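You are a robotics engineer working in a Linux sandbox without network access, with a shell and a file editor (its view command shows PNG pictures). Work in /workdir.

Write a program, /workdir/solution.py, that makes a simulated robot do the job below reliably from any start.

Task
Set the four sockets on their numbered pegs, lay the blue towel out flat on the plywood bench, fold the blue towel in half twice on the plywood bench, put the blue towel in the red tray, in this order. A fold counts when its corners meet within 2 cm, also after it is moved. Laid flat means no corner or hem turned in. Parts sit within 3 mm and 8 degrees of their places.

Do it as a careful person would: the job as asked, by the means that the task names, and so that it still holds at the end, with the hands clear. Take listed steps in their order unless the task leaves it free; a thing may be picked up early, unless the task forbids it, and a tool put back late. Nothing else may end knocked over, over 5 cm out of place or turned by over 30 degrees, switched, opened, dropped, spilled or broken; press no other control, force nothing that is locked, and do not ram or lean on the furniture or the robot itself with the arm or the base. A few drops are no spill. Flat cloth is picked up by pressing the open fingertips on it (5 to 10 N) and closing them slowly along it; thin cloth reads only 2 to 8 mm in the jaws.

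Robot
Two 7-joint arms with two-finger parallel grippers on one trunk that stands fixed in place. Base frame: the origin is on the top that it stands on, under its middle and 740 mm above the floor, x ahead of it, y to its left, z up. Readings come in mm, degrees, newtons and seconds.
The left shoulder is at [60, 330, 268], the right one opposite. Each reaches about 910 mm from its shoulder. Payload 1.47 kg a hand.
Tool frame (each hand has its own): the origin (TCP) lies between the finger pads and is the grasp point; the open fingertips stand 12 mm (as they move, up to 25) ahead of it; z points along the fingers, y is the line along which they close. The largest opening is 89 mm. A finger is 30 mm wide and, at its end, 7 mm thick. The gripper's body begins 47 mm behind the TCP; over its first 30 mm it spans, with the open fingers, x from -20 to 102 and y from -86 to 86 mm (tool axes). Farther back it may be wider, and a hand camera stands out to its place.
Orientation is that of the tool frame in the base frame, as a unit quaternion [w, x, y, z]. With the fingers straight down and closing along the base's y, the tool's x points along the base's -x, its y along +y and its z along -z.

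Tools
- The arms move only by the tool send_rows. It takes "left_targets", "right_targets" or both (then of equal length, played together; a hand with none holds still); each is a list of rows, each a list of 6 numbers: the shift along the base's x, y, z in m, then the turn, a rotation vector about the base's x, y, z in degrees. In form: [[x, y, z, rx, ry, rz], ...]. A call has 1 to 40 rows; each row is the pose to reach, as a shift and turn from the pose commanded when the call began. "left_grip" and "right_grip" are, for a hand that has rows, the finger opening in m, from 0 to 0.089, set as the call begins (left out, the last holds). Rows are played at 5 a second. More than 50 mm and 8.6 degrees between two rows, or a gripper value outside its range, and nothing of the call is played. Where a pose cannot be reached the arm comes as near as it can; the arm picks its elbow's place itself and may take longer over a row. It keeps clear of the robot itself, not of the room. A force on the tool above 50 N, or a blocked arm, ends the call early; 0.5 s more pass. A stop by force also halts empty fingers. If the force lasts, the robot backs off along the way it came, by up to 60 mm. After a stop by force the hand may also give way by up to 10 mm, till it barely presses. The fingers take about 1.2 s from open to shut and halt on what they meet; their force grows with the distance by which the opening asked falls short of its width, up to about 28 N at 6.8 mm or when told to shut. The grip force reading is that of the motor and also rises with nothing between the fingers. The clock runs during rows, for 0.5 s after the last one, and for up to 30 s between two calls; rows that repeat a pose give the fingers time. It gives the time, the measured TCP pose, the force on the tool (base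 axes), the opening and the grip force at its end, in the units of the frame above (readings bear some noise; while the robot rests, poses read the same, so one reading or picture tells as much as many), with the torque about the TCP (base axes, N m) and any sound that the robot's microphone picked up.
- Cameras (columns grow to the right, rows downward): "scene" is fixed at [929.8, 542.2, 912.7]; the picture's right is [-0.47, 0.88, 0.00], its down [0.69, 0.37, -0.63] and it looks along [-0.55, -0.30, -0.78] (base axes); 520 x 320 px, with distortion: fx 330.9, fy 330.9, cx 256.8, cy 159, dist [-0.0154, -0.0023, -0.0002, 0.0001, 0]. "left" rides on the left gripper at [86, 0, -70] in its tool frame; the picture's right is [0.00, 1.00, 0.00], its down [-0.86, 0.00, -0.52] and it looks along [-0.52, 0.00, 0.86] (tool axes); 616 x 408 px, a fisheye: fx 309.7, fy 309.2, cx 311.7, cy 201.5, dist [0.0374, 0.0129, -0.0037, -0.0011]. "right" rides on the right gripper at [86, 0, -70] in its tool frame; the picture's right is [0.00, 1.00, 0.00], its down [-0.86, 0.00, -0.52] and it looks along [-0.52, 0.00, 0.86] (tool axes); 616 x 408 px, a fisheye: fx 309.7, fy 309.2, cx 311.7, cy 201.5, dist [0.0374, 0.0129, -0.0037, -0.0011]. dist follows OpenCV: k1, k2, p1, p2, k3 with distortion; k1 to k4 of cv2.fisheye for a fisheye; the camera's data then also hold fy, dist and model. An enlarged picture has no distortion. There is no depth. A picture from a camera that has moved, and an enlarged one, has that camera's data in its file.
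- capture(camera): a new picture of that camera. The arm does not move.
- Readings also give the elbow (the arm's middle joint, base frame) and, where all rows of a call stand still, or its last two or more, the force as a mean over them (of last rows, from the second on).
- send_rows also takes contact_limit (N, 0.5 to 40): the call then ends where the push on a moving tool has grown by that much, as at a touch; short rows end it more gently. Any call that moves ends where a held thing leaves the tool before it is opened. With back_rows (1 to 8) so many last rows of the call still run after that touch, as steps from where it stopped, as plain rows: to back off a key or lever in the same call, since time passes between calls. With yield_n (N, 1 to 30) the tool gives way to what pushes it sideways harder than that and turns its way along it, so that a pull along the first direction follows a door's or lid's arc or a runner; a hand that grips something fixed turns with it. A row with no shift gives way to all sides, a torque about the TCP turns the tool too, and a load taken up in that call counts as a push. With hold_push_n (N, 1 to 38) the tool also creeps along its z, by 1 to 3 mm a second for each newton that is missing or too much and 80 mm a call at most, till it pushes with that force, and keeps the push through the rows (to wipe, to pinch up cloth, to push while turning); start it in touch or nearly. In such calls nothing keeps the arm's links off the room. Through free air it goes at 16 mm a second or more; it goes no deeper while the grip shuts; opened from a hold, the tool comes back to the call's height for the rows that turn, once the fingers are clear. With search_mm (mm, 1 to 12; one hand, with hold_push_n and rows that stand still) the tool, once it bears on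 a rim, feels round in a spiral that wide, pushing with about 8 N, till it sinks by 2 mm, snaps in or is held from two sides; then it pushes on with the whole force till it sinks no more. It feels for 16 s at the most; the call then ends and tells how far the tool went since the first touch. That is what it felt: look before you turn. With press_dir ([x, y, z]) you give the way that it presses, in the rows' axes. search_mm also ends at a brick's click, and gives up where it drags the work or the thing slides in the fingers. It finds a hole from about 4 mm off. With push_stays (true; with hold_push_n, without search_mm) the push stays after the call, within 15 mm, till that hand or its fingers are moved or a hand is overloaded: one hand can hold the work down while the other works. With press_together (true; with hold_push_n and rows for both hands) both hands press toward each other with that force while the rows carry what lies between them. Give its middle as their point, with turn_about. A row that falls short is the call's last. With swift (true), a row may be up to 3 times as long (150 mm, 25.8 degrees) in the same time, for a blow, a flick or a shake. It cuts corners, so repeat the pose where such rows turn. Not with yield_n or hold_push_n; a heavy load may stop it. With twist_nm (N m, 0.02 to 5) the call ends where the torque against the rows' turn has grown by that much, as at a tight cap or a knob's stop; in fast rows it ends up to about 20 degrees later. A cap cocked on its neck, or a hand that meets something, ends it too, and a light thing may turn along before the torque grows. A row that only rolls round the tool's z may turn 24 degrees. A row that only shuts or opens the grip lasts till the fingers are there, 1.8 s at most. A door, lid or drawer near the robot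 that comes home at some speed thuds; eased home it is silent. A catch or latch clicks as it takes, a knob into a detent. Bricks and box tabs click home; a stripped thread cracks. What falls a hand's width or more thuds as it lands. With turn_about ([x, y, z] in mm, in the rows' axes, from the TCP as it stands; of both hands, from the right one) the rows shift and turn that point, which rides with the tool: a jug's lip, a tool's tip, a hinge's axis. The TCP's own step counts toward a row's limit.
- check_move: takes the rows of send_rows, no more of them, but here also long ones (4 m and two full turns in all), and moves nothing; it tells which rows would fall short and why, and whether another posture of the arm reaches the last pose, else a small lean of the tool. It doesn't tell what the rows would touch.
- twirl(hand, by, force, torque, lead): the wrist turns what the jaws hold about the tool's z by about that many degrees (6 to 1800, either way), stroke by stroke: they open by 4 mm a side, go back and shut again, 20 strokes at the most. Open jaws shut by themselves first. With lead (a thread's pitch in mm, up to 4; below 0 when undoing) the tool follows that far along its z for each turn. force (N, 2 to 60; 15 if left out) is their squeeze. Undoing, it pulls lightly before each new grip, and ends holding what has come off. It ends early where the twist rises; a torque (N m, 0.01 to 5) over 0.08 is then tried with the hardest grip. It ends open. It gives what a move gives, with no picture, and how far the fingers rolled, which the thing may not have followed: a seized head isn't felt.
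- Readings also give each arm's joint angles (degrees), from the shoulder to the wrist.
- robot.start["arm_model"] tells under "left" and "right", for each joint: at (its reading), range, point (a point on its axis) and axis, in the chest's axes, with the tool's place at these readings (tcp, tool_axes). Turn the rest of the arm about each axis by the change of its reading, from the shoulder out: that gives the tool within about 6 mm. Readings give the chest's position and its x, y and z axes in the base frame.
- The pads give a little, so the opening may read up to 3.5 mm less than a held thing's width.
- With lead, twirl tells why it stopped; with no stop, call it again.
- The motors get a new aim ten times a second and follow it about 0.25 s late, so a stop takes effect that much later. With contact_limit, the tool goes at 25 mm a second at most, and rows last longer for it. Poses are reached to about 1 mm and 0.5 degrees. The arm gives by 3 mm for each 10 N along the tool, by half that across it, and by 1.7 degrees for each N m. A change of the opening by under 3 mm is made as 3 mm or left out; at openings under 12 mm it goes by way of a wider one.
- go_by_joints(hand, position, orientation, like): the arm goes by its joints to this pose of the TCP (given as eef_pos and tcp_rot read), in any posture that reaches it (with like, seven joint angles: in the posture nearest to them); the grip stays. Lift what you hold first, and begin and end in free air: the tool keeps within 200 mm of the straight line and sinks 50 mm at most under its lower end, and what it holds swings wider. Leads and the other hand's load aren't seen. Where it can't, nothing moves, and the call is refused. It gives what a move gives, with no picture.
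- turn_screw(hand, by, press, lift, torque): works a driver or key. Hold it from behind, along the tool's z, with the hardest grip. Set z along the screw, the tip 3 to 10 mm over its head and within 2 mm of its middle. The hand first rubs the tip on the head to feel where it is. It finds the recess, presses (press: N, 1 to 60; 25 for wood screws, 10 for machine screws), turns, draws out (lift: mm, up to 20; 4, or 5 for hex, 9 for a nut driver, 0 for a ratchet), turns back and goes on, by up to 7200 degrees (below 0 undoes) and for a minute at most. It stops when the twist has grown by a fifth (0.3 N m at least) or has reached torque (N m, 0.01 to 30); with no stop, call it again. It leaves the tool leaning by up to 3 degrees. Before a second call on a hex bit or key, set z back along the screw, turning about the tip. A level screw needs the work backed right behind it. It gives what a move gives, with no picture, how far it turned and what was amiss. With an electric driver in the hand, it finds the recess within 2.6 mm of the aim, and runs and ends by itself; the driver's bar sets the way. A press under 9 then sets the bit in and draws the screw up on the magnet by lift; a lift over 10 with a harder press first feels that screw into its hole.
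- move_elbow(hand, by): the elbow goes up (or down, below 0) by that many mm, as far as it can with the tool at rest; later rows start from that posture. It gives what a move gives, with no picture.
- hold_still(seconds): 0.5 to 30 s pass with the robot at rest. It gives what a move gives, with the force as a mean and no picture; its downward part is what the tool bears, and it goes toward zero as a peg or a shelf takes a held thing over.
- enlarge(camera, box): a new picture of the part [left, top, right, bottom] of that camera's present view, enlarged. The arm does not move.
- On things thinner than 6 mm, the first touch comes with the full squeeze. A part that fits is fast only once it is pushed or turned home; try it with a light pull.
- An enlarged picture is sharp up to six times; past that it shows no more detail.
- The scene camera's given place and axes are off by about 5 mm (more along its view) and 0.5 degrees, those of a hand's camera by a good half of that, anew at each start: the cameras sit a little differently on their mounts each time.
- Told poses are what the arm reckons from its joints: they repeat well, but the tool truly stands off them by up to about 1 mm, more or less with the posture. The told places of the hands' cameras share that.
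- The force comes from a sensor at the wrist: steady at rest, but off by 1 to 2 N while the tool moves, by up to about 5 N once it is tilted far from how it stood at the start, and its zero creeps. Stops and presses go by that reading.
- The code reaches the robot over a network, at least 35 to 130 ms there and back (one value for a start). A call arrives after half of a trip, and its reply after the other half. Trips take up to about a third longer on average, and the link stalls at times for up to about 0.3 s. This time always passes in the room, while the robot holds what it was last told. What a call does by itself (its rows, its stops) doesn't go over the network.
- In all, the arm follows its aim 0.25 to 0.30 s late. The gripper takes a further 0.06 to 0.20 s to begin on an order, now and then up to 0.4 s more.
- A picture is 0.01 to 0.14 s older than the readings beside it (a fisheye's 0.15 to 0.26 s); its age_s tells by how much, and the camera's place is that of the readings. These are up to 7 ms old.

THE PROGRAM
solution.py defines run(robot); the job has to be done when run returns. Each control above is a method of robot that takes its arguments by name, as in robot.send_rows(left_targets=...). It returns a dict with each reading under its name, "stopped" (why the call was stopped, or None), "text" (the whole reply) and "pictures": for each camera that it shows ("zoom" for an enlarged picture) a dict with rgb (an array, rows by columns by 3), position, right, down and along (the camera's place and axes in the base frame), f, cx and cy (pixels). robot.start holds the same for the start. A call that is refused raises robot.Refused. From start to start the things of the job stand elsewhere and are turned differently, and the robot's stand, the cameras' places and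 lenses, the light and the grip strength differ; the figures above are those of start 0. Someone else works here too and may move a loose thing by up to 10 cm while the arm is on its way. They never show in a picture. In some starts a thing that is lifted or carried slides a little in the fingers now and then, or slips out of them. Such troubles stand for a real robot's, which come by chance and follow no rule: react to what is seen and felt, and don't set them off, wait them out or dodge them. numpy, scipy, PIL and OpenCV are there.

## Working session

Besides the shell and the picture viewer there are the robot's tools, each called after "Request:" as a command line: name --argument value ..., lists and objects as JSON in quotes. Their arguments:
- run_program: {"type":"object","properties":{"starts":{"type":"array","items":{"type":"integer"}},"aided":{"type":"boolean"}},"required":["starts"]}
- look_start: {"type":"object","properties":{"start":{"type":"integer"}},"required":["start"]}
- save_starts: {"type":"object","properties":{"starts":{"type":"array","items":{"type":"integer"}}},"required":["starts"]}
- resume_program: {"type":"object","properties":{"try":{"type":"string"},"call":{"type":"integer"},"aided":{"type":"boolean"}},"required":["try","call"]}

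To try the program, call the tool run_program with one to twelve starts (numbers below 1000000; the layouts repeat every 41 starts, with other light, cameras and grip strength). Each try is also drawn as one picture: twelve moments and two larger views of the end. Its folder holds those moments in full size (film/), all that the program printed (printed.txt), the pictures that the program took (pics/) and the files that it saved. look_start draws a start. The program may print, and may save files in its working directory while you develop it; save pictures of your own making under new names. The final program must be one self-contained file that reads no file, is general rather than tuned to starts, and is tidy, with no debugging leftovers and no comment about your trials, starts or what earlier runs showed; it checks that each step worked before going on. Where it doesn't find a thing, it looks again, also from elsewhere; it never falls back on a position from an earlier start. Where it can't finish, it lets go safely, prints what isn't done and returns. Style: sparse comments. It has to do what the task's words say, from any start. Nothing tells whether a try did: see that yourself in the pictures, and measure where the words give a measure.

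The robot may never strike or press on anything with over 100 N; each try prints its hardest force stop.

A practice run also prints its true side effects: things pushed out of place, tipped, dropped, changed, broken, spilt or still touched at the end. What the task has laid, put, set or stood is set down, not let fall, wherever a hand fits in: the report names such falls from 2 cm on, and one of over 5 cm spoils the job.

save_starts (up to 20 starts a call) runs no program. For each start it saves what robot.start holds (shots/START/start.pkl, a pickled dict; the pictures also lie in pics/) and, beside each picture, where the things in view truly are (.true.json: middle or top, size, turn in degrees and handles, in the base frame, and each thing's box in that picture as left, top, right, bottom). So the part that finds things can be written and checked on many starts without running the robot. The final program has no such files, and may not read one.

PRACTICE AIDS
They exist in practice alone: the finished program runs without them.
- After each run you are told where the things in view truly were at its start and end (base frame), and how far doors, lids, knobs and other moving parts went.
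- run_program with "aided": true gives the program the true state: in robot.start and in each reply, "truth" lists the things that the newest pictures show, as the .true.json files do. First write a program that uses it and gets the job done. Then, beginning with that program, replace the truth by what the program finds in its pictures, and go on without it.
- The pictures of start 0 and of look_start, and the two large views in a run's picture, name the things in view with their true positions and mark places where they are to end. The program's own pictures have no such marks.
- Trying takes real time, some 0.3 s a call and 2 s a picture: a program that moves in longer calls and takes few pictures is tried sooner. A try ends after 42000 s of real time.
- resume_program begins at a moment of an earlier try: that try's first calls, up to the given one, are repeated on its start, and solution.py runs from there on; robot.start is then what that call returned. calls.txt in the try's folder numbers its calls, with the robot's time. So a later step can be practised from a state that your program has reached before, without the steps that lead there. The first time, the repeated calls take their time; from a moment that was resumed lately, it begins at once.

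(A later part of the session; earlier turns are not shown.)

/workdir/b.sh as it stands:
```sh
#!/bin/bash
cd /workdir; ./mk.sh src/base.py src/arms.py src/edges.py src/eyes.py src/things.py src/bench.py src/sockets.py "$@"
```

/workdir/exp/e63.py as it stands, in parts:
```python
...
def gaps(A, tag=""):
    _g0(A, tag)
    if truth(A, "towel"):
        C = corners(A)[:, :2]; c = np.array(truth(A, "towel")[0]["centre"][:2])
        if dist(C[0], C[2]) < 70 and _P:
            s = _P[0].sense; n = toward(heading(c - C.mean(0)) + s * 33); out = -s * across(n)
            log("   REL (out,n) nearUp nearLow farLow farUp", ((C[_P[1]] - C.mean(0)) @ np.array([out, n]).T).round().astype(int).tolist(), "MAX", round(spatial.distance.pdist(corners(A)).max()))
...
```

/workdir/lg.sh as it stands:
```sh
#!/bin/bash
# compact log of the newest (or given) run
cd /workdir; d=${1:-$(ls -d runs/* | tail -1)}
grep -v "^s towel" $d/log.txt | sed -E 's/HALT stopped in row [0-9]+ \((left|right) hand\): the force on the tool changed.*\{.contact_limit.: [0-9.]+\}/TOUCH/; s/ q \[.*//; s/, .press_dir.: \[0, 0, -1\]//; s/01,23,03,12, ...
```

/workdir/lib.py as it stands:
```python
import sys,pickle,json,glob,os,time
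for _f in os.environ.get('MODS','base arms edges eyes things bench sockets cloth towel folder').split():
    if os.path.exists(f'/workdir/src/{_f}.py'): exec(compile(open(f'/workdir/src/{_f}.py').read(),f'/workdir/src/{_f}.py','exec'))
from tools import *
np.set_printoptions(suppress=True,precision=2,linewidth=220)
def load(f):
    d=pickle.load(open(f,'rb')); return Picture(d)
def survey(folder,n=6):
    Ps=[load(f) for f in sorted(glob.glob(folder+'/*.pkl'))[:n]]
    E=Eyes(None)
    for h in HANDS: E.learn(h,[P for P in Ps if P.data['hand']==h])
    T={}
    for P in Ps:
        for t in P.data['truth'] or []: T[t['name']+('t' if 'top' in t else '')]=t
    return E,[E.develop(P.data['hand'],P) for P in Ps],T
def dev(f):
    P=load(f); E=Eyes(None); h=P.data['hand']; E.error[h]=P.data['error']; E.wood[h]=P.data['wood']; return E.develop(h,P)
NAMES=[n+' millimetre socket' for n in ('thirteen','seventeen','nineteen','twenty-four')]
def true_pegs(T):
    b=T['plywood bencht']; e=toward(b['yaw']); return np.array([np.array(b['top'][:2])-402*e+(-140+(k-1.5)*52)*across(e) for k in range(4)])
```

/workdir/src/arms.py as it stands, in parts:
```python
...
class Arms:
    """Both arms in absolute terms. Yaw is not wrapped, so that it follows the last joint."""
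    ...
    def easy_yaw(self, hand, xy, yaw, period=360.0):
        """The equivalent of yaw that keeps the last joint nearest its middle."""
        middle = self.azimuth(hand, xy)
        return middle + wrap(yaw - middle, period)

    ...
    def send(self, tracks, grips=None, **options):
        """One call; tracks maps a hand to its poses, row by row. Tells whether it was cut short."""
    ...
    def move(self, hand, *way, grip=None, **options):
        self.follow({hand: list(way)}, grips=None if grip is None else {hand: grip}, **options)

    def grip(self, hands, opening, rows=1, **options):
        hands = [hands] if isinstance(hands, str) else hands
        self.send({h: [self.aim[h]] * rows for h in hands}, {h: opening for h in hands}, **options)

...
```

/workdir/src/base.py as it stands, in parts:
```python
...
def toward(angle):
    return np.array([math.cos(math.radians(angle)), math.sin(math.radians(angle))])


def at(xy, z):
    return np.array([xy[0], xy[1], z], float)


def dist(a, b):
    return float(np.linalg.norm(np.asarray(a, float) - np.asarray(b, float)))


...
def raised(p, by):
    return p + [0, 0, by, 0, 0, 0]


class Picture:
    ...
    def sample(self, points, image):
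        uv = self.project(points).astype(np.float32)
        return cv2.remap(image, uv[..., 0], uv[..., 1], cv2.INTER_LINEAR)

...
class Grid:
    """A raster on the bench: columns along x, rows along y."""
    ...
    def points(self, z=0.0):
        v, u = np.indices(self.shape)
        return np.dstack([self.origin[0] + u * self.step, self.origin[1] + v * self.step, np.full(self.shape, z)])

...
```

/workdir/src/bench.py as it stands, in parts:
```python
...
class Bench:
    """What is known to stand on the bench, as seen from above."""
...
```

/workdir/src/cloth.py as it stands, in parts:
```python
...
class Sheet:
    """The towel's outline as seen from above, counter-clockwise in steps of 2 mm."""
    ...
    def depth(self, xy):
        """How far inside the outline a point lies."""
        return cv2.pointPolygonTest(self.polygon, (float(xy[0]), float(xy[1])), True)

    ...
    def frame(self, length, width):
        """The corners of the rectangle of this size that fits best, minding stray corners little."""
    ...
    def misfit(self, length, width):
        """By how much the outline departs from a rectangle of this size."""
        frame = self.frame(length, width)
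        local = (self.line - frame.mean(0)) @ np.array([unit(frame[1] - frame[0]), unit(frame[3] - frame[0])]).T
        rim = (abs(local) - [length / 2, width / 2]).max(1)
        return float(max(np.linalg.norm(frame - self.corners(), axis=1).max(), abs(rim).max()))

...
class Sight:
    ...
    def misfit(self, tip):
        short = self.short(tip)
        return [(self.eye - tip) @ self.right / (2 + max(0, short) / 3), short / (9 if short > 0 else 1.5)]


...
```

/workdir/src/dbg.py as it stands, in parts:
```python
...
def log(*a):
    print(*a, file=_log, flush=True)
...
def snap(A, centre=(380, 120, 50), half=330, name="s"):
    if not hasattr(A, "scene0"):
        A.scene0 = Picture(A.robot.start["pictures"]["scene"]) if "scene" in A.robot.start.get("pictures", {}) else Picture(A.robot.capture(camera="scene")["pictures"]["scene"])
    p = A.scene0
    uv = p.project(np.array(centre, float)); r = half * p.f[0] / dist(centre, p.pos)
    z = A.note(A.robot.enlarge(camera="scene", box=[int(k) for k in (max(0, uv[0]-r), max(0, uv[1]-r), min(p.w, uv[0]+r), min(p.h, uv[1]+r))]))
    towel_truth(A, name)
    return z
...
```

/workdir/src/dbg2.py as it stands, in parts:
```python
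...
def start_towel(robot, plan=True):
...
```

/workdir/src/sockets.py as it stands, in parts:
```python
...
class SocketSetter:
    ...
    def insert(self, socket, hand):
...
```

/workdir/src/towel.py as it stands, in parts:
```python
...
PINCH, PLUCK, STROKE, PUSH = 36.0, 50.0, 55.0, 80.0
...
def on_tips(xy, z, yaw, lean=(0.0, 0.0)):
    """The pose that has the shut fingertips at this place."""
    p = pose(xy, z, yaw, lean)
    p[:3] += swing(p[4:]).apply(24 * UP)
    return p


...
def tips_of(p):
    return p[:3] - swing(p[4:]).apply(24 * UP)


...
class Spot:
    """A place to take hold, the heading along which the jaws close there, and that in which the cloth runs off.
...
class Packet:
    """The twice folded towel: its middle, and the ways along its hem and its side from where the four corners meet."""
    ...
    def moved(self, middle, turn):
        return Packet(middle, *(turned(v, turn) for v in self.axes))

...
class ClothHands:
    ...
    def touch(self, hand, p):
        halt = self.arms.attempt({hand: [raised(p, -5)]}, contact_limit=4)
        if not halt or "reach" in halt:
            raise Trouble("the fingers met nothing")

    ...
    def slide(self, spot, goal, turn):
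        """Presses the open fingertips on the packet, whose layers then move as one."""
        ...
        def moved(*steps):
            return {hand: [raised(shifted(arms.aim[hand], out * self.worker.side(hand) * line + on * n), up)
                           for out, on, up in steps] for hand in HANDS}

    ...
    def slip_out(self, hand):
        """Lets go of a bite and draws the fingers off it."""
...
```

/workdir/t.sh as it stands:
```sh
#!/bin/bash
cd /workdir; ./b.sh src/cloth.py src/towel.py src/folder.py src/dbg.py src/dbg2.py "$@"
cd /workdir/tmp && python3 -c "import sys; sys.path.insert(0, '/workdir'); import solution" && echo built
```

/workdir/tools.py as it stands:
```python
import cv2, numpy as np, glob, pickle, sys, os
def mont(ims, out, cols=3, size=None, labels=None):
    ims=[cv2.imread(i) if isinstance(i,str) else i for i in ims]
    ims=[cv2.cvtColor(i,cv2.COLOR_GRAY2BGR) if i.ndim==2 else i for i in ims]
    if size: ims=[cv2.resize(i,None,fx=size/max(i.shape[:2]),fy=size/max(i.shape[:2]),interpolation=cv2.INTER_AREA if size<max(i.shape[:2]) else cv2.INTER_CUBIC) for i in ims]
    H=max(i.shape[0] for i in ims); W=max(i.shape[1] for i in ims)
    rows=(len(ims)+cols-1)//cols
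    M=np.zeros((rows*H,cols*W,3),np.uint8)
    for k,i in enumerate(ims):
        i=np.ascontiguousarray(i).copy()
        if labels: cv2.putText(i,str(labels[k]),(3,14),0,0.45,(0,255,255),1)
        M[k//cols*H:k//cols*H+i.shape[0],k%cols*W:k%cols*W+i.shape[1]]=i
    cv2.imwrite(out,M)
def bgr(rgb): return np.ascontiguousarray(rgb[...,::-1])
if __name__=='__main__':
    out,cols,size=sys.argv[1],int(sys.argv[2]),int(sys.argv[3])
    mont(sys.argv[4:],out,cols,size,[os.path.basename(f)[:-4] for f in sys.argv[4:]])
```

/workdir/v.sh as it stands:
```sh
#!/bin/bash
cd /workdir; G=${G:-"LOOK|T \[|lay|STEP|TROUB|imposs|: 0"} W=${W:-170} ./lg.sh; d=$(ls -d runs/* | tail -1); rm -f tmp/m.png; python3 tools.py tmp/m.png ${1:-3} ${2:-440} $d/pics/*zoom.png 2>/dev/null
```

```bash
cd /workdir; cat > tmp/shear.py <<'E'
import re,glob,ast,numpy as np,sys
for d in sorted(sum((glob.glob(f'/workdir/runs/{a}*') for a in sys.argv[1:]),[])):
    try: L=open(d+'/log.txt').read().split('\n')
    except: continue
    last=None
    for i,l in enumerate(L):
        if l.startswith(' T ['): last=np.array(ast.literal_eval(re.search(r'\[\[.*\]\]',l).group(0)))[:,:2]
        if 'STEP fold' in l and last is not None:
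            C=last; a=(C[1]-C[0]+C[2]-C[3])/2; b=(C[3]-C[0]+C[2]-C[1])/2
            print('\n',d[14:],'flat',round(a@b/np.linalg.norm(b)),end=' ')
        if 'tauten' in l: ta=l.split('->')[1]
        if 'HANG' in l or 'find_pairs T' in l:
            C=np.array(ast.literal_eval(re.search(r'\[\[.*\]\]',l).group(0)))
            if np.linalg.norm(C[0]-C[1])<120:
                b=(C[3]-C[0]+C[2]-C[1])/2; b=b/np.linalg.norm(b)
                print(l.split()[0][:4], [round((C[1]-C[0])@b), round((C[2]-C[3])@b)],ta if 'HANG' in l else '',end=' ')
        if 'REL' in l: print(re.sub(r'\(out.*farUp','',l.strip()).replace('.0','').replace(', ',','),end=' ')
E
python3 tmp/shear.py 107 108 109 110 111 119
```

```text
 107_start0 flat 0 
 107_start0 flat 0 
 107_start0 flat 0 
 107_start0 flat 0 
 107_start0 flat 0 
 107_start0 flat 0 
 107_start0 flat 0 
 107_start0 flat 0 
 107_start0 flat 0 
 107_start1 flat 23 HANG [-1, -1]  258.04 
 107_start13 flat 22 HANG [12, 9]  256.65 find [6, 19]  REL once near [[-2,5],[1,15]] far [[19,6],[0,0]] 
 107_start2 flat 11 HANG [4, 10]  254.81 
 107_start21 flat 31 HANG [12, 12]  262.20 find [2, 26]  REL once near [[-2,16],[-4,3]] far [[-3,0],[28,60]] REL  [[-6,-9],[4,-21],[-19,-16],[20,47]] MAX 74 REL  [[-6,-9],[4,-21],[-19,-16],[20,47]] MAX 74 REL  [[-15,-42],[-7,-40],[-32,-36],[55,119]] MAX 177 
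 107_start26 flat -2 
 107_start26 flat -2 
 107_start26 flat -2 
 107_start26 flat -2 
 107_start26 flat -2 
 107_start26 flat -2 
 107_start26 flat -2 
 107_start26 flat -2 
 107_start26 flat -2 
 107_start3 flat 19 
 107_start3 flat 19 
 107_start3 flat 19 
 107_start3 flat 19 
 107_start3 flat 19 
 107_start3 flat 19 
 107_start3 flat 19 
 107_start3 flat 19 
 107_start3 flat 19 
 109_start3 flat 19 HANG [9, 18]  259.65 find [6, 12]  REL once near [[1,5],[-6,9]] far [[-2,-1],[11,-2]] REL  [[-56,10],[125,32],[-40,-20],[-29,-22]] MAX 187 REL  [[-56,10],[125,32],[-40,-20],[-29,-22]] MAX 187 
 110_start3 flat 19 HANG [8, 17]  390.53 REL start lat 8 16 len 1 -2 mean lat 0 gaps 11 18 REL 20 lat 10 13 len 1 -1 mean lat 14 gaps 22 14 REL   back lat 7 14 len 1 -2 mean lat 1 gaps 9 15 REL 35 lat -2 14 len -7 3 mean lat 50 gaps 33 17 REL   back lat 7 13 len 1 -2 mean lat 2 gaps 11 14 REL 50 lat -2 14 len -14 11 mean lat 112 gaps 29 19 REL   back lat 6 12 len 1 -2 mean lat 2 gaps 9 15 REL -35 lat 6 10 len -2 2 mean lat -47 gaps 14 41 REL   back lat 7 13 len 1 -2 mean lat 1 gaps 11 14 REL 20 lat 13 10 len 0 -1 mean lat 16 gaps 23 11 REL   back lat 7 13 len 2 -3 mean lat 2 gaps 11 15 
 111_start3 flat 19 HANG [8, 17]  261.12 find [4, 11]  REL once near [[2,4],[-3,8]] far [[-2,0],[9,2]] REL  [[-1,10],[3,7],[-7,-9],[4,-8]] MAX 28 REL  [[-4,10],[5,8],[-6,-10],[5,-8]] MAX 35 REL  [[-7,8],[4,5],[-4,-7],[7,-6]] MAX 19 REL  [[-7,8],[4,5],[-4,-7],[7,-6]] MAX 19 REL  [[-7,8],[4,5],[-4,-7],[7,-6]] MAX 19 REL  [[-7,8],[4,5],[-4,-7],[7,-6]] MAX 19 
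 119_start0 flat 12 HANG [11, 6]  252.93 find [15, 13]  REL once near [[-17,12],[-3,18]] far [[11,-3],[-1,-1]] REL  [[8,-1],[-5,0],[4,-1],[-8,1]] MAX 16 REL  [[8,-1],[-5,0],[4,-1],[-8,1]] MAX 16 REL  [[6,-1],[-5,0],[6,-1],[-6,2]] MAX 16 REL  [[-3,4],[-1,-10],[-3,11],[6,-5]] MAX 21 REL  [[-3,4],[-1,-10],[-3,11],[6,-5]] MAX 21 
 119_start1 flat 21 HANG [15, 10]  258.09 find [19, 17]  REL once near [[-0,14],[-19,8]] far [[-3,-2],[14,-1]] 
 119_start12 flat 16 HANG [12, 7]  265.04 find [9, 8]  
 119_start12 flat -7 HANG [3, -1]  262.58 find [29, 32]  REL once near [[-2,14],[-30,9]] far [[-33,37],[-3,-1]] REL  [[3,-11],[33,-9],[-33,29],[-2,-8]] MAX 76 
 119_start13 flat 11 HANG [9, 15]  261.26 find [9, 14]  REL once near [[-17,5],[-3,14]] far [[7,-2],[-2,-2]] REL  [[10,-3],[-2,5],[0,-1],[-8,0]] MAX 19 REL  [[10,-3],[-2,5],[0,-1],[-8,0]] MAX 19 REL  [[8,-4],[-1,2],[0,0],[-8,2]] MAX 17 REL  [[-7,7],[0,-6],[1,8],[7,-9]] MAX 21 REL  [[-7,7],[0,-6],[1,8],[7,-9]] MAX 21 
 119_start17 flat 12 HANG [6, 10]  261.14 find [10, 9]  REL once near [[-11,15],[-3,22]] far [[6,3],[-4,2]] REL  [[7,0],[0,5],[1,-2],[-8,-4]] MAX 15 REL  [[7,0],[0,5],[1,-2],[-8,-4]] MAX 15 REL  [[5,-1],[1,0],[1,1],[-7,-1]] MAX 12 REL  [[-2,2],[-5,-3],[4,7],[3,-6]] MAX 14 REL  [[-2,2],[-5,-3],[4,7],[3,-6]] MAX 14 
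 119_start20 flat 10 HANG [9, 12]  259.75 find [5, 10]  REL once near [[-2,14],[-13,23]] far [[-2,-2],[4,-4]] REL  [[-3,6],[6,3],[-3,-4],[1,-5]] MAX 15 REL  [[-3,6],[6,3],[-3,-4],[1,-5]] MAX 15 REL  [[-4,6],[4,0],[0,-2],[1,-4]] MAX 12 REL  [[7,-4],[-4,-2],[0,4],[-3,2]] MAX 12 REL  [[7,-4],[-4,-2],[0,4],[-3,2]] MAX 12 
 119_start21 flat 11 HANG [8, 11]  259.41 find [7, 8]  REL once near [[-4,6],[1,16]] far [[5,-1],[-2,1]] REL  [[0,0],[-2,2],[4,-1],[-3,0]] MAX 9 REL  [[0,0],[-2,2],[4,-1],[-3,0]] MAX 9 REL  [[-1,0],[0,-2],[3,0],[-3,1]] MAX 7 REL  [[1,-4],[-6,-7],[1,15],[4,-4]] MAX 24 REL  [[1,-4],[-6,-7],[1,15],[4,-4]] MAX 24 
 119_start26 flat 28 HANG [10, 15]  259.55 find [15, 23]  REL once near [[-17,7],[-3,13]] far [[24,9],[2,1]] REL  [[7,-3],[-4,0],[7,4],[-10,0]] MAX 18 REL  [[7,-3],[-4,0],[7,4],[-10,0]] MAX 18 REL  [[6,-5],[-5,0],[6,2],[-7,2]] MAX 18 REL  [[-3,1],[-4,-17],[2,20],[5,-4]] MAX 39 REL  [[-3,1],[-4,-17],[2,20],[5,-4]] MAX 39 
 119_start3 flat 23 HANG [21, 10]  261.60 find [18, 8]  REL once near [[-4,16],[-13,21]] far [[-1,0],[16,5]] REL  [[-5,4],[6,-4],[-8,-5],[7,5]] MAX 18 REL  [[-5,4],[6,-4],[-8,-5],[7,5]] MAX 18 REL  [[-2,7],[7,-4],[-3,0],[-1,-3]] MAX 16 REL  [[8,-5],[-6,-2],[1,3],[-3,4]] MAX 17 REL  [[8,-5],[-6,-2],[1,3],[-3,4]] MAX 17 
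 119_start6 flat 11 HANG [3, 9]  260.34 find [5, 9]  REL once near [[-15,9],[-7,12]] far [[5,-0],[-0,1]] REL  [[7,-2],[2,1],[-2,0],[-7,1]] MAX 15 REL  [[7,-2],[2,1],[-2,0],[-7,1]] MAX 15 REL  [[5,-3],[1,0],[0,1],[-5,2]] MAX 13 REL  [[-2,1],[0,-4],[-2,7],[3,-4]] MAX 13 REL  [[-2,1],[0,-4],[-2,7],[3,-4]] MAX 13 
 119_start9 flat 11 HANG [4, 2]  260.84 find [12, 12]  REL once near [[-4,13],[-15,6]] far [[-17,16],[-4,1]] REL  [[3,-3],[17,-7],[-16,13],[-3,-3]] MAX 38 REL  [[3,-3],[17,-7],[-16,13],[-3,-3]] MAX 38 REL  [[2,-4],[12,-7],[-14,13],[-1,-2]] MAX 36 REL  [[1,0],[12,12],[-18,-13],[4,2]] MAX 39 
```

```bash
cd /workdir; grep -n "#48\] LOOK" -A75 runs/119_start0/log.txt | grep -v "89.0}" | sed -E 's/ q \[.*//; s/HALT stopped in row.*contact_limit/TOUCH/' | cut -c1-170 | head -40; echo; grep -n "TROUBLE in stow" -A200 runs/119_start9/log.txt | grep -E ": 0\}|STEP|TROUB|level" | sed -E 's/ q \[.*//' | cut -c1-150 | head -40
```

```text
233:[538.4 #48] LOOK Sheet(area 23.1 box 235x150 hid 0 ([599. 312.] a86 f5) ([669. 436.] a92 f4) ([469. 543.] a92 f6) ([425. 473.] a107 f8)) misfit [167, 84, 49] faults [
234- T [[673, 435, 5], [663, 426, 7], [665, 438, 8], [657, 422, 11]] 0.23 32.0 01,23,03,12,02,13: [14, 18, 21, 12, 9, 8]
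235-   REL (out,n) nearUp nearLow farLow farUp [[-3, 4], [-1, -10], [-3, 11], [6, -5]] MAX 21
236-[543.8 #48 cpu0.0] unwind (left, [200. 620. 300.  60.   0.   0.], (-64, -32, 0, 134, 0, 78, 0)) -> None
237-    {'left': 50.0}  l t 546.8 [562.3 352.  149.1] [59.  0.  0.] F [ 0.7 -0.3 -0.2] w 50.0 0.0
238-    {'left': 0}  l t 552.6 [561.6 352.2  45.2] [59.  0.  0.] F [ 0.7 -0.4 -0.3] w 0.0 22.4
239-    {'left': 50.0}  l t 554.0 [562.  351.7  39.5] [59.  0.  0.] F [ 0.8 -0.1 -0.3] w 50.0 0.1
240-   TOUCH': 4} l t 555.3 [563.6 351.6  33.1] [59.  0. -1.] F [ 0.9 -0.2  1.4] w 50.0 0.3
241-    {'left': 50.0} {'hold_push_n': 7, 'press_dir': [0, 0, -1]} l t 556.5 [563.3 351.7  31.7] [59.  0. -0.] F [ 0.7 -0.7  6.5] w 50.5 0.6
242-    {'left': 6} {'hold_push_n': 7, 'press_dir': [0, 0, -1]} l t 559.0 [564.1 352.3  34.4] [59.  0. -0.] F [ 0.5 -0.7  7.3] w 10.0 16.2
243-    {'left': 0}  l t 560.4 [564.  352.2  35. ] [59.  0. -0.] F [ 1.2 -0.6  5.6] w 9.2 24.0
244-[560.4 #49 cpu1.2] take  -> {left: ([562.  352.1  24.   58.8   0.    0. ], Spot)}
245-[560.4 #49] STEP gather
246-[560.4 #49] STEP catch
248-[572.8 #50 cpu0.1] find_tail  -> None
249-    TAIL [[348, -1, 623], [301, -52, 678]] hold z 668.0
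253-[586.3 #53 cpu0.4] find_tail  -> None
254-    TAIL [[348, 0, 542], [300, -51, 597]] hold z 588.0
256-[594.0 #54 cpu0.1] find_tail  -> None
257-    TAIL [[347, 0, 712], [298, -51, 767]] hold z 758.0
259-[601.5 #55 cpu0.1] find_tail  -> None
260-    TAIL [[347, 0, 812], [298, -51, 867]] hold z 858.0
262-[609.5 #56 cpu0.1] find_tail  -> None
263-    TAIL [[348, 0, 622], [299, -50, 677]] hold z 668.0
267-[622.0 #59 cpu0.3] find_tail  -> None
268-    TAIL [[348, 0, 542], [298, -50, 597]] hold z 588.0
270-[629.8 #60 cpu0.1] find_tail  -> None
271-    TAIL [[347, 0, 712], [298, -50, 766]] hold z 758.0
273-[637.6 #61 cpu0.1] find_tail  -> None
274-    TAIL [[347, 0, 812], [297, -50, 866]] hold z 858.0
276-[645.6 #62 cpu0.1] find_tail  -> None
277-    TAIL [[348, 0, 622], [297, -50, 676]] hold z 668.0
278-[647.5 #62] TROUBLE in catch: no corner was caught
279-[647.5 #62] TROUBLE in gather: no corner was caught
280-[647.5 #62] STEP gather
281-[647.5 #62] STEP catch
282-[650.5 #62 cpu0.0] unwind (right, [ 200. -620.  300.  -60.    0.    0.], (-64, -32, 0, 134, 0, 78, 0)) -> None
284-[654.4 #63 cpu0.1] find_tail  -> None
285-    TAIL [[348, 0, 622], [298, -50, 676]] hold z 668.0
289-[667.9 #66 cpu0.3] find_tail  -> None

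323:[788.2 #69] TROUBLE in stow: a move was cut short: left hand out of reach, approached as far as the arm can
324-[788.2 #69] STEP gather
325-[788.2 #69] STEP catch
358-    {'right': 0}  r t 871.3 [310.6   6.4 413.3] [-90.  -0. 108.] F [-3.   1.4 -2. ] w 2.9 23.7
359-[880.2 #85 cpu0.1] level  -> 177.44
361-[882.8 #85] STEP catch
374-    {'left': 0}  l t 928.0 [314.6  39.  402.6] [ 40. -83. -69.] F [-1.3  0.5  0.4] w 2.3 23.5
375-[934.3 #90 cpu0.1] level  -> 258.88
377-[936.9 #90] STEP catch
398-    {'right': 0}  r t 1003.6 [354.2  46.1 422.7] [-25. -98.  46.] F [-2.1  2.9 -0.1] w 3.2 8.0
399-[1009.6 #100 cpu0.1] level  -> 342.42
401-[1012.2 #100] STEP catch
416-    {'left': 0}  l t 1057.3 [236.4  21.5 430.1] [  75.  -28. -104.] F [-1.7  0.2 -0.1] w 2.3 23.1
417-[1065.4 #107 cpu0.1] level  -> 338.14
419-[1068.6 #107] STEP catch
430-    {'right': 0}  r t 1106.7 [272.6 -16.5 431.3] [ -20. -101.   37.] F [-1.8  2.5  0.7] w 2.9 5.0
431-[1112.8 #111 cpu0.1] level  -> 332.56
433-[1116.4 #111] STEP catch
458-    {'left': 0}  l t 1187.5 [343.1  58.  430. ] [  95.    9. -108.] F [-2.2  0.4  0.5] w 2.3 23.5
459-[1193.6 #124 cpu0.1] level  -> 336.89
461-[1196.2 #124] TROUBLE in gather: no two corners were found
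462-[1196.2 #124] STEP gather
463-[1196.2 #124] STEP catch
508-[1314.9 #149] TROUBLE in catch: no corner was caught
509-[1314.9 #149] TROUBLE in gather: no corner was caught
511-TROUBLE end late
```

```bash
cd /workdir; for a in "1 47" "12 55" "3 42"; do set -- $a; echo == $1; grep "#$2\] LOOK" -A120 runs/119_start$1/log.txt | grep -E ": 0\}|STEP take|TROUB|level" | sed -E 's/ q \[.*//' | cut -c1-150 | head -12; done; cat exp/e75.py exp/e73.py | head -70
```

```text
== 1
    {'left': 0}  l t 386.5 [325.5 -53.4  45.8] [-66.   0.   0.] F [ 0.3  0.1 -0.2] w 0.0 22.6
    {'left': 0}  l t 394.1 [326.1 -53.9  27. ] [-65.   0.  -0.] F [0.1 0.2 4. ] w 3.6 7.6
    {'right': 0}  r t 424.0 [334.4 -38.4 402. ] [-40. -83.  69.] F [-0.7 -2.  -1. ] w 2.5 28.1
[430.1 #52 cpu0.1] level  -> 206.46
    {'left': 0}  l t 477.7 [271.2  52.  403.5] [ 55. -62. -88.] F [-0.1 -1.6 -1.9] w 1.5 28.1
[485.9 #59 cpu0.1] level  -> 356.92
    {'right': 0}  r t 516.4 [343.7  17.9 343. ] [-35. -88.  62.] F [-0.7 -2.3 -0.7] w 2.1 27.8
[522.4 #62 cpu0.1] level  -> 517.12
[535.4 #62] STEP take_peak
    {'left': 0}  l t 557.6 [354.3 286.8  26.3] [81.  0. -0.] F [0.4 0.1 2.5] w 2.1 28.0
    {'left': 0, 'right': 0}  l t 614.9 [267.1 329.9  28.3] [-12. -12.   3.] F [ 0.4 -2.3  4. ] w 2.5 27.3
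    {'left': 0, 'right': 0}  r t 614.9 [215.6   7.9  26.3] [122.   0.  -0.] F [0.7 3.4 2.3] w 0.8 27.8
== 12
    {'left': 0}  l t 503.9 [321.7 -37.5  45.5] [-66.   0.   0.] F [ 0.6  0.3 -0.1] w 0.0 22.1
    {'left': 0}  l t 511.0 [322.7 -37.8  27.5] [-66.   0.   0.] F [ 2.1 -0.5  4. ] w 11.5 20.0
    {'right': 0}  r t 571.5 [287.  -29.4 322.2] [-55. -62.  88.] F [-0.6  3.  -0.7] w 2.0 27.3
[577.7 #68 cpu0.1] level  -> 350.06
    {'left': 0}  l t 608.0 [299.8  76.9 362.9] [  20. -101.  -37.] F [-2.4  0.5 -1.4] w 2.0 27.8
[614.0 #71 cpu0.0] level  -> 498.67
[626.1 #71] STEP take_peak
    {'right': 0}  r t 657.3 [466.8 116.8  25.9] [80.  0.  0.] F [0.8 0.8 4.4] w 2.0 28.0
[663.2 #73] TROUBLE in gather: the towel slipped
    {'right': 0}  r t 702.9 [287.8 -39.1 363.1] [-85.  -9. 108.] F [ 1.   3.4 -1.1] w 2.0 27.5
[708.6 #79 cpu0.1] level  -> 499.66
[721.7 #79] STEP take_peak
== 3
    {'right': 0}  r t 354.3 [393.3 161.8  46.2] [45.  0.  0.] F [-0.5 -0.2  0.1] w 0.0 23.0
    {'right': 0}  r t 363.0 [393.8 163.3  26.9] [46.  0.  0.] F [-0.4  0.9  4.3] w 2.2 28.1
    {'left': 0}  l t 387.4 [367.7  21.  358.6] [ 50. -69. -83.] F [-0.4 -0.6  0.5] w 1.5 28.5
[393.5 #46 cpu0.1] level  -> 318.18
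    {'right': 0}  r t 425.1 [324.4  34.3 358. ] [ -20. -101.   37.] F [-0.5 -0.4 -0.3] w 1.5 28.4
[431.7 #49 cpu0.1] level  -> 495.60
[445.7 #49] STEP take_peak
    {'left': 0}  l t 466.8 [470.  206.1  26.6] [-83.   0.  -0.] F [ 0.  -1.7  3.5] w 1.9 27.6
    {'left': 0, 'right': 0}  l t 578.6 [461.1 204.1  26.8] [36.  0.  0.] F [ 0.5 -1.8  3.3] w 2.2 27.7
    {'left': 0, 'right': 0}  r t 578.6 [257.9  52.4  25.9] [36. -0. -0.] F [0.4 0.6 2.7] w 2.2 28.2
def rel(A, tag, goal, half=170):
    c = np.array(truth(A, "towel")[0]["centre"])
    snap(A, c, half) if half else raw(A, "left", 70); C = corners(A); B = np.array([goal.way(DIAGONAL), goal.way(DIAGONAL - 90)]).T
    log("   REL", tag, np.c_[(C[:, :2] - goal.corner) @ B, C[:, 2]].round().astype(int).tolist(), spatial.distance.pdist(C).max().round())
def run(robot):
    w = Arms.withdraw; Arms.withdraw = lambda *a: None
    F = start_towel(robot, False); Arms.withdraw = w; A, H, h = F.arms, F.hands, "left"
    p = A.aim[h]; p[3] = A.easy_yaw(h, p, p[3]); b = Bite.__new__(Bite); b.tip, b.attitude = tips_of(p)[:2], (p[3], p[4:]); H.holding[h] = Spot(b.tip, 0)
    ax, hold = (np.array([toward(45), toward(135)]), (35, 8)) if p[5] > 0 else (np.array([toward(180), toward(-90)]), (9, 30))
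    pk = Packet(b.tip + np.subtract([73, 112.5], hold) @ ax, *ax)
    ways = cheapest(H.carryings(h, pk, b, F.tray)); log("REL", [(round(c, 1), g.corner.round()) for c, g, *_ in ways])
    A.move(h, *ways[0][2], speed=150); brief(A, h, "REL"); A.lift_elbow(h); log("REL", A.now["t"], A.joints(h))
    for c, goal, up, down in ways:
        over = H.way_round(h, down[0])
        if A.possible({h: over + down}): break
    A.move(h, *over, speed=150); A.note(robot.capture(camera="scene")); rel(A, "up", goal)
    for i, j in ((0, 3), (3, 4), (4, 9)):
        A.move(h, *down[i:j], speed=110); rel(A, j, goal)
    rel(A, A.aim[h].round(), goal, 0)
    H.slip_out(h); rel(A, "end", goal)
def rel(A, tag, half=200, z=0):
    C0 = corners(A) if truth(A, "towel") else np.array([[500, 100, 0]]); c = np.array(truth(A, "towel")[0]["centre"]) if truth(A, "towel") else C0[0]
    snap(A, (C0.mean(0) + c) / 2, half); C = corners(A)
    log("   REL", tag, C.mean(0).round(), (C - C.mean(0)).round().astype(int).tolist(), spatial.distance.pdist(C).round())
_in = [None]
_ca = TowelFolder.carry
def _ca2(self, *a):
    _in[0] = True
    try: return _ca(self, *a)
    finally: _in[0] = None
TowelFolder.carry = _ca2
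_at3 = Arms.attempt
def _at4(self, ways, **o):
    if _in[0] and len(ways) == 1 and ("speed" in o or "contact_limit" in o):
        (h, way), = ways.items(); cuts = {9: [3, 9], 7: [3, 4, 5, 7]}.get(len(way), [len(way)])
        for a, b in zip([0] + cuts, cuts):
            r = _at3(self, {h: way[a:b]}, **o)
            if r: return r
            if len(way) == 4: raw(self, h, 70); gaps(self, "   BITE")
            else: rel(self, f"{len(way)}:{b}")
        return None
    return _at3(self, ways, **o)
Arms.attempt = _at4
def run(robot):
    F = start_towel(robot); A = F.arms
    c = np.array(truth(A, "towel")[0]["centre"][:2]); F.loose = corners(A).mean(0)[:2] - c; F.near = c
    F.gather = F.spread = F.first_holds = None
    with contextlib.suppress(Trouble):
        for k in range(4):
            s = F.look()
            if k or F.advance(s): break
    rel(A, "end"); raw(A, "left", 150, at(F.near, 5))
```

```bash
cd /workdir; cat > exp/e76.py <<'E'
def setup(robot):
    w = Arms.withdraw; Arms.withdraw = lambda *a: None
    F = start_towel(robot, False); Arms.withdraw = w; A, H, h = F.arms, F.hands, "left"
    p = A.aim[h]; p[3] = A.easy_yaw(h, p, p[3]); H.holding[h] = Spot(tips_of(p)[:2], 0)
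    H.slip_out(h)
    ax = np.array([toward(45), toward(135)])
    pk = Packet(tips_of(p)[:2] + np.subtract([73, 112.5], (35, 8)) @ ax, *ax)
    goal = pk.moved(pk.middle + [-120, 20], 0)
    H.glance = lambda h: None
    H.slide(Spot(pk.middle, 135, 0, lambda s: pk.middle, PUSH), goal.middle, 0)
    del H.glance
    return F, A, H, h, goal
E
cat > exp/e77.py <<'E'
def run(robot):
    F, A, H, h, pk = setup(robot)
    for (u, v), opening, press in (((105, 175), 24, 2), ((40, 175), 36, 2), ((105, 105), 24, 4), ((40, 105), 36, 4), ((105, 35), 24, 7), ((35, 35), 30, 3)):
        p = on_tips(pk.corner + np.array([u, v]) @ pk.axes, 0, A.easy_yaw(h, pk.middle, 45, 180))
        A.move(h, raised(p, 50), raised(p, 22), grip=opening); H.touch(h, p)
        for width, rows in ((opening, 4), (6, 2)):
            A.grip(h, width, rows=rows, hold_push_n=press, press_dir=[0, 0, -1])
        A.send({h: [raised(A.aim[h], 1.8)]}, {h: 0})
        log("REL", opening, press, A.width(h))
        if u == 35:
            A.move(h, raised(A.aim[h], 100)); snap(A, at(pk.middle, 50), 180); gaps(A); log("REL", A.width(h)); break
        A.grip(h, opening); A.move(h, raised(p, 50))
E
./t.sh exp/e76.py exp/e77.py
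```

```text
built
```

Request:
resume_program --try "117_start3" --call 331 --aided true

```text
start 3: the program crashed; ended at 540 s after 23 calls; force stops 0; side effects: none; picture: runs/121_start3/film.png
truly, at the start (base frame, mm): thirteen millimetre socket middle [334.0, -87.0, 19.0], turned -30.0 degrees; seventeen millimetre socket middle [231.0, 64.0, 19.0], turned 93.0 degrees; nineteen millimetre socket middle [351.0, 40.0, 19.0], turned 35.0 degrees; twenty-four millimetre socket middle [140.0, -26.0, 19.0], turned 165.0 degrees; blue towel middle [390.0, 137.0, 18.0], its own corners [[348.0, 77.0, 3.0], [497.0, 156.0, 1.0], [451.0, 201.0, 21.0], [238.0, 85.0, 1.0]], 24% lying open; plywood bench top [318.0, 247.0, 0.0], turned 45.0 degrees; red tray top [616.0, 393.0, 4.0], turned 26.0 degrees; red tray middle [616.0, 393.0, 15.0], turned 26.0 degrees
truly, at the end (base frame, mm): nineteen millimetre socket middle [114.0, -117.0, 31.0], turned 45.0 degrees; twenty-four millimetre socket middle [77.0, -81.0, 31.0], turned 136.0 degrees; blue towel middle [416.0, 91.0, 4.0], its own corners [[431.0, -31.0, 4.0], [446.0, -29.0, 6.0], [440.0, -38.0, 1.0], [445.0, -32.0, 3.0]], 26% lying open; plywood bench top [318.0, 247.0, 0.0], turned 45.0 degrees; red tray top [616.0, 393.0, 4.0], turned 26.0 degrees; red tray middle [616.0, 393.0, 15.0], turned 26.0 degrees
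Traceback (most recent call last):
  File "solution.py", line 2733, in run
    A.move(h, raised(p, 50), raised(p, 22), grip=opening); H.touch(h, p)
    ~~~~~~^^^^^^^^^^^^^^^^^^^^^^^^^^^^^^^^^^^^^^^^^^^^^^^
  File "solution.py", line 433, in move
    self.follow({hand: list(way)}, grips=None if grip is None else {hand: grip}, **options)
    ~~~~~~~~~~~^^^^^^^^^^^^^^^^^^^^^^^^^^^^^^^^^^^^^^^^^^^^^^^^^^^^^^^^^^^^^^^^^^^^^^^^^^^^
  File "solution.py", line 430, in follow
    raise Trouble("a move was cut short: " + halt)
<run_path>.Trouble: a move was cut short: the hands would touch
```

```bash
cd /workdir; G="REL|T \[|: 6\}" ./v.sh 1 500
```

```text
(no output)
```

```bash
cd /workdir; sed -i 's/    del H.glance/    del H.glance; F.worker.park("right"); A.move(h, *A.way(h, on_tips(goal.middle, 120, 45), TRAVEL))/' exp/e76.py; ./t.sh exp/e76.py exp/e77.py
```

```text
built
```

Request:
resume_program --try "117_start3" --call 331 --aided true

```text
start 3: the program ran to its end; ended at 617 s after 64 calls; force stops 0; side effects: shop towel is still touched; picture: runs/122_start3/film.png
truly, at the start (base frame, mm): thirteen millimetre socket middle [334.0, -87.0, 19.0], turned -30.0 degrees; seventeen millimetre socket middle [231.0, 64.0, 19.0], turned 93.0 degrees; nineteen millimetre socket middle [351.0, 40.0, 19.0], turned 35.0 degrees; twenty-four millimetre socket middle [140.0, -26.0, 19.0], turned 165.0 degrees; blue towel middle [390.0, 137.0, 18.0], its own corners [[348.0, 77.0, 3.0], [497.0, 156.0, 1.0], [451.0, 201.0, 21.0], [238.0, 85.0, 1.0]], 24% lying open; plywood bench top [318.0, 247.0, 0.0], turned 45.0 degrees; red tray top [616.0, 393.0, 4.0], turned 26.0 degrees; red tray middle [616.0, 393.0, 15.0], turned 26.0 degrees
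truly, at the end (base frame, mm): thirteen millimetre socket middle [189.0, -191.0, 31.0], turned -46.0 degrees; seventeen millimetre socket middle [151.0, -154.0, 31.0], turned 135.0 degrees; nineteen millimetre socket middle [114.0, -117.0, 31.0], turned 45.0 degrees; twenty-four millimetre socket middle [77.0, -81.0, 31.0], turned 136.0 degrees; blue towel middle [416.0, 79.0, 19.0], its own corners [[444.0, -36.0, 4.0], [439.0, -3.0, 64.0], [452.0, -40.0, 1.0], [457.0, -34.0, 3.0]], 23% lying open; plywood bench top [318.0, 247.0, 0.0], turned 45.0 degrees; red tray top [616.0, 393.0, 4.0], turned 26.0 degrees; red tray middle [616.0, 393.0, 15.0], turned 26.0 degrees
```

```bash
cd /workdir; G="REL|T \[|: 6\}" ./v.sh 1 500
```

```text
 {'left': 6} {'hold_push_n': 2} l t 562.8 [387.6 166.7 28.9] [45. 0. 0.] F [-1. -0.5 2.3] w 5.9 0.1
REL 24 2 0.0
 {'left': 6} {'hold_push_n': 2} l t 573.5 [341.4 120.9 28.9] [45. -0. -0.] F [-0.6 -0.5 3.4] w 4.1 2.2
REL 36 2 2.2
 {'left': 6} {'hold_push_n': 4} l t 583.8 [437.3 116.9 28.2] [45. 0. -0.] F [-1.5 -0.6 4.4] w 4.4 0.8
REL 24 4 0.0
 {'left': 6} {'hold_push_n': 4} l t 594.2 [390.1 71.6 29.2] [45. 0. 0.] F [-0.9 0. 3.2] w 5.9 2.5
REL 36 4 2.2
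 {'left': 6} {'hold_push_n': 7} l t 604.6 [487.7 66.9 28.5] [45. 0. -0.] F [ 0.7 -1.4 6.8] w 8.5 10.7
REL 24 7 8.1
 {'left': 6} {'hold_push_n': 3} l t 614.4 [436.1 19.1 29.8] [45. -0. -0.] F [-0.3 -1. 2.4] w 8.5 15.7
REL 30 3 8.5
 T [[444, -36, 4], [439, -3, 64], [452, -40, 1], [457, -34, 3]] 0.23 116.0 [69, 8, 13, 74, 9, 71]
REL 1.9
```

```bash
cd /workdir; H=90 K=1 python3 looks.py 4 119_26:49,53 119_21:70,74 119_9:66 119_13:56,60 119_0:44 119_3:60,64 119_17:54,58
```

```text
(no output)
```

View /workdir/tmp/m.png

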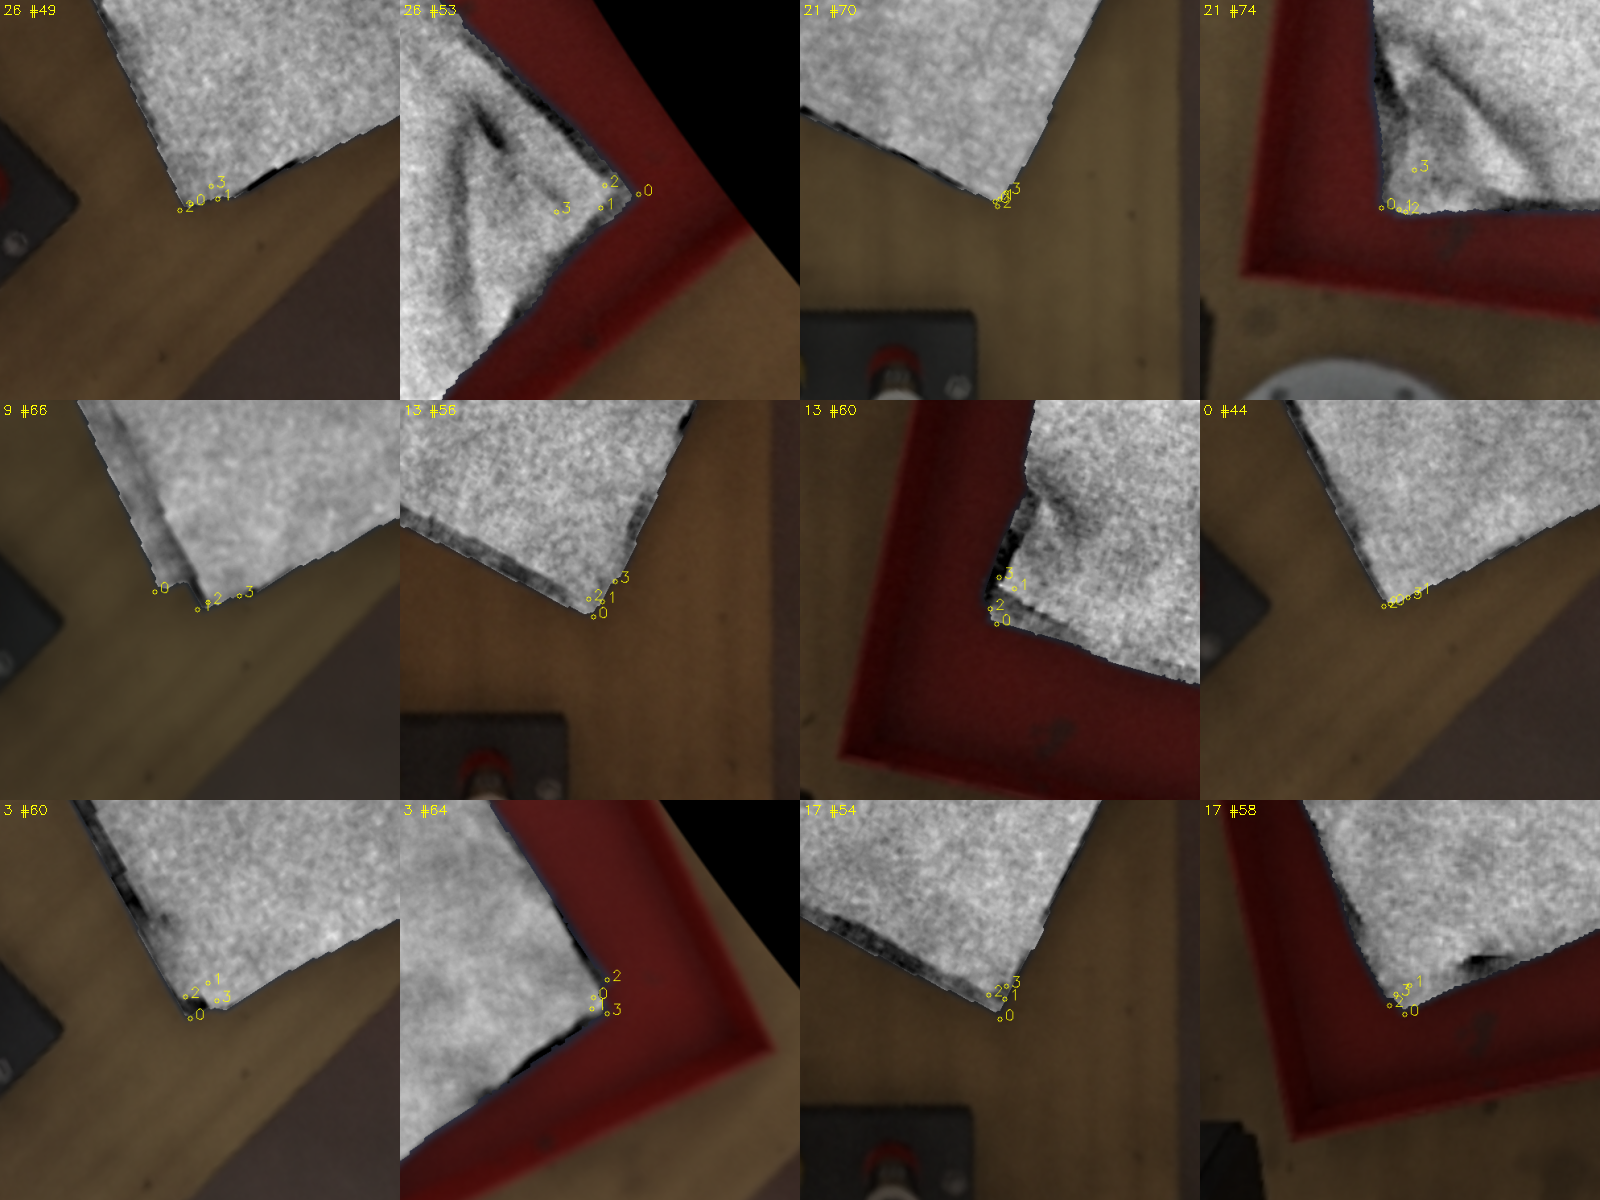

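```bash
cd /workdir; cat > tmp/rough.py <<'E'
import sys,re; sys.path.insert(0,'/workdir')
from lib import *
out=[]
for d in sorted(sum((glob.glob(f'runs/{a}*') for a in sys.argv[1:]),[])):
    for n in re.findall(r'#(\d+)\] LOOK Sheet\(area 2',open(d+'/log.txt').read()):
        P=dev(glob.glob(f'{d}/{int(n):03d}_*.pkl')[0]); t=[t for t in P.data['truth'] or [] if 'towel' in t['name']]
        if not t: continue
        C=np.array(t[0]['own_corners']); g=spatial.distance.pdist(C).max()
        if g>90: continue
        B=Bench(); B.wall=np.zeros(B.grid.shape,bool); B.top=~B.wall
        S=Sheet(B,[P],np.array(t[0]['centre'][:2])); c=min(S.frame(225,146),key=lambda q:dist(q,C[0,:2]))
        G=Grid(c,100,2); pts=G.points(4); depth=np.array([S.depth(q) for q in pts.reshape(-1,3)]).reshape(G.shape)
        L=np.log(P.sample(pts,cv2.GaussianBlur(P.light.sum(2),(0,0),2)))
        r=[]
        for dd in (10,13,16):
            v=L[(depth>dd)&(np.linalg.norm(pts[...,:2]-c,axis=2)<100)]; r.append(np.median(v)-np.percentile(v,3))
        out.append((round(g),d[5:],n,round(S.misfit(225,146),1),np.round(r,3).tolist()))
for o in sorted(out): print(*o)
E
python3 tmp/rough.py 11 12
```

```text
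9 119_start21 70 4.3 [0.04399999976158142, 0.04399999976158142, 0.04500000178813934]
12 119_start20 45 7.1 [0.0430000014603138, 0.03999999910593033, 0.039000000804662704]
13 119_start6 57 5.9 [0.0729999989271164, 0.07100000232458115, 0.06599999964237213]
14 119_start17 58 8.5 [0.039000000804662704, 0.039000000804662704, 0.039000000804662704]
15 117_start3 7 4.5 [0.039000000804662704, 0.02800000086426735, 0.02500000037252903]
15 119_start17 54 4.2 [0.0560000017285347, 0.052000001072883606, 0.050999999046325684]
15 119_start20 41 3.8 [0.03200000151991844, 0.029999999329447746, 0.02800000086426735]
15 119_start6 53 5.6 [0.03099999949336052, 0.028999999165534973, 0.02800000086426735]
16 119_start0 44 5.2 [0.03400000184774399, 0.032999999821186066, 0.03400000184774399]
17 117_start3 11 38.4 [0.09200000017881393, 0.08699999749660492, 0.0820000022649765]
17 118_start3 1 7.3 [0.035999998450279236, 0.03500000014901161, 0.03500000014901161]
17 119_start3 64 6.4 [0.04600000008940697, 0.04500000178813934, 0.04399999976158142]
18 119_start26 49 6.6 [0.032999999821186066, 0.02800000086426735, 0.027000000700354576]
18 119_start3 60 5.5 [0.061000000685453415, 0.03700000047683716, 0.029999999329447746]
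19 111_start3 7 4.4 [0.039000000804662704, 0.03200000151991844, 0.028999999165534973]
19 113_start3 2 3.9 [0.050999999046325684, 0.041999999433755875, 0.039000000804662704]
19 114_start3 2 4.4 [0.0430000014603138, 0.03400000184774399, 0.03099999949336052]
19 115_start3 2 5.0 [0.0430000014603138, 0.029999999329447746, 0.027000000700354576]
19 119_start13 56 4.9 [0.04100000113248825, 0.04100000113248825, 0.041999999433755875]
21 119_start0 48 207.9 [0.04399999976158142, 0.03799999877810478, 0.041999999433755875]
21 119_start13 60 17.7 [0.11900000274181366, 0.11299999803304672, 0.1120000034570694]
22 114_start3 6 14.5 [0.07599999755620956, 0.05000000074505806, 0.03799999877810478]
23 113_start3 6 20.4 [0.050999999046325684, 0.04699999839067459, 0.04399999976158142]
23 116_start3 7 5.1 [0.09300000220537186, 0.06400000303983688, 0.05000000074505806]
24 119_start21 74 7.4 [0.11400000005960464, 0.11100000143051147, 0.11500000208616257]
25 116_start3 11 9.4 [0.06599999964237213, 0.0689999982714653, 0.07100000232458115]
26 115_start3 6 15.9 [0.0860000029206276, 0.09000000357627869, 0.09300000220537186]
38 119_start9 66 11.8 [0.10400000214576721, 0.0820000022649765, 0.03999999910593033]
39 119_start26 53 7.3 [0.13500000536441803, 0.13699999451637268, 0.14100000262260437]/workdir/tmp/rough.py:13: RuntimeWarning: divide by zero encountered in log
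  L=np.log(P.sample(pts,cv2.GaussianBlur(P.light.sum(2),(0,0),2)))
```

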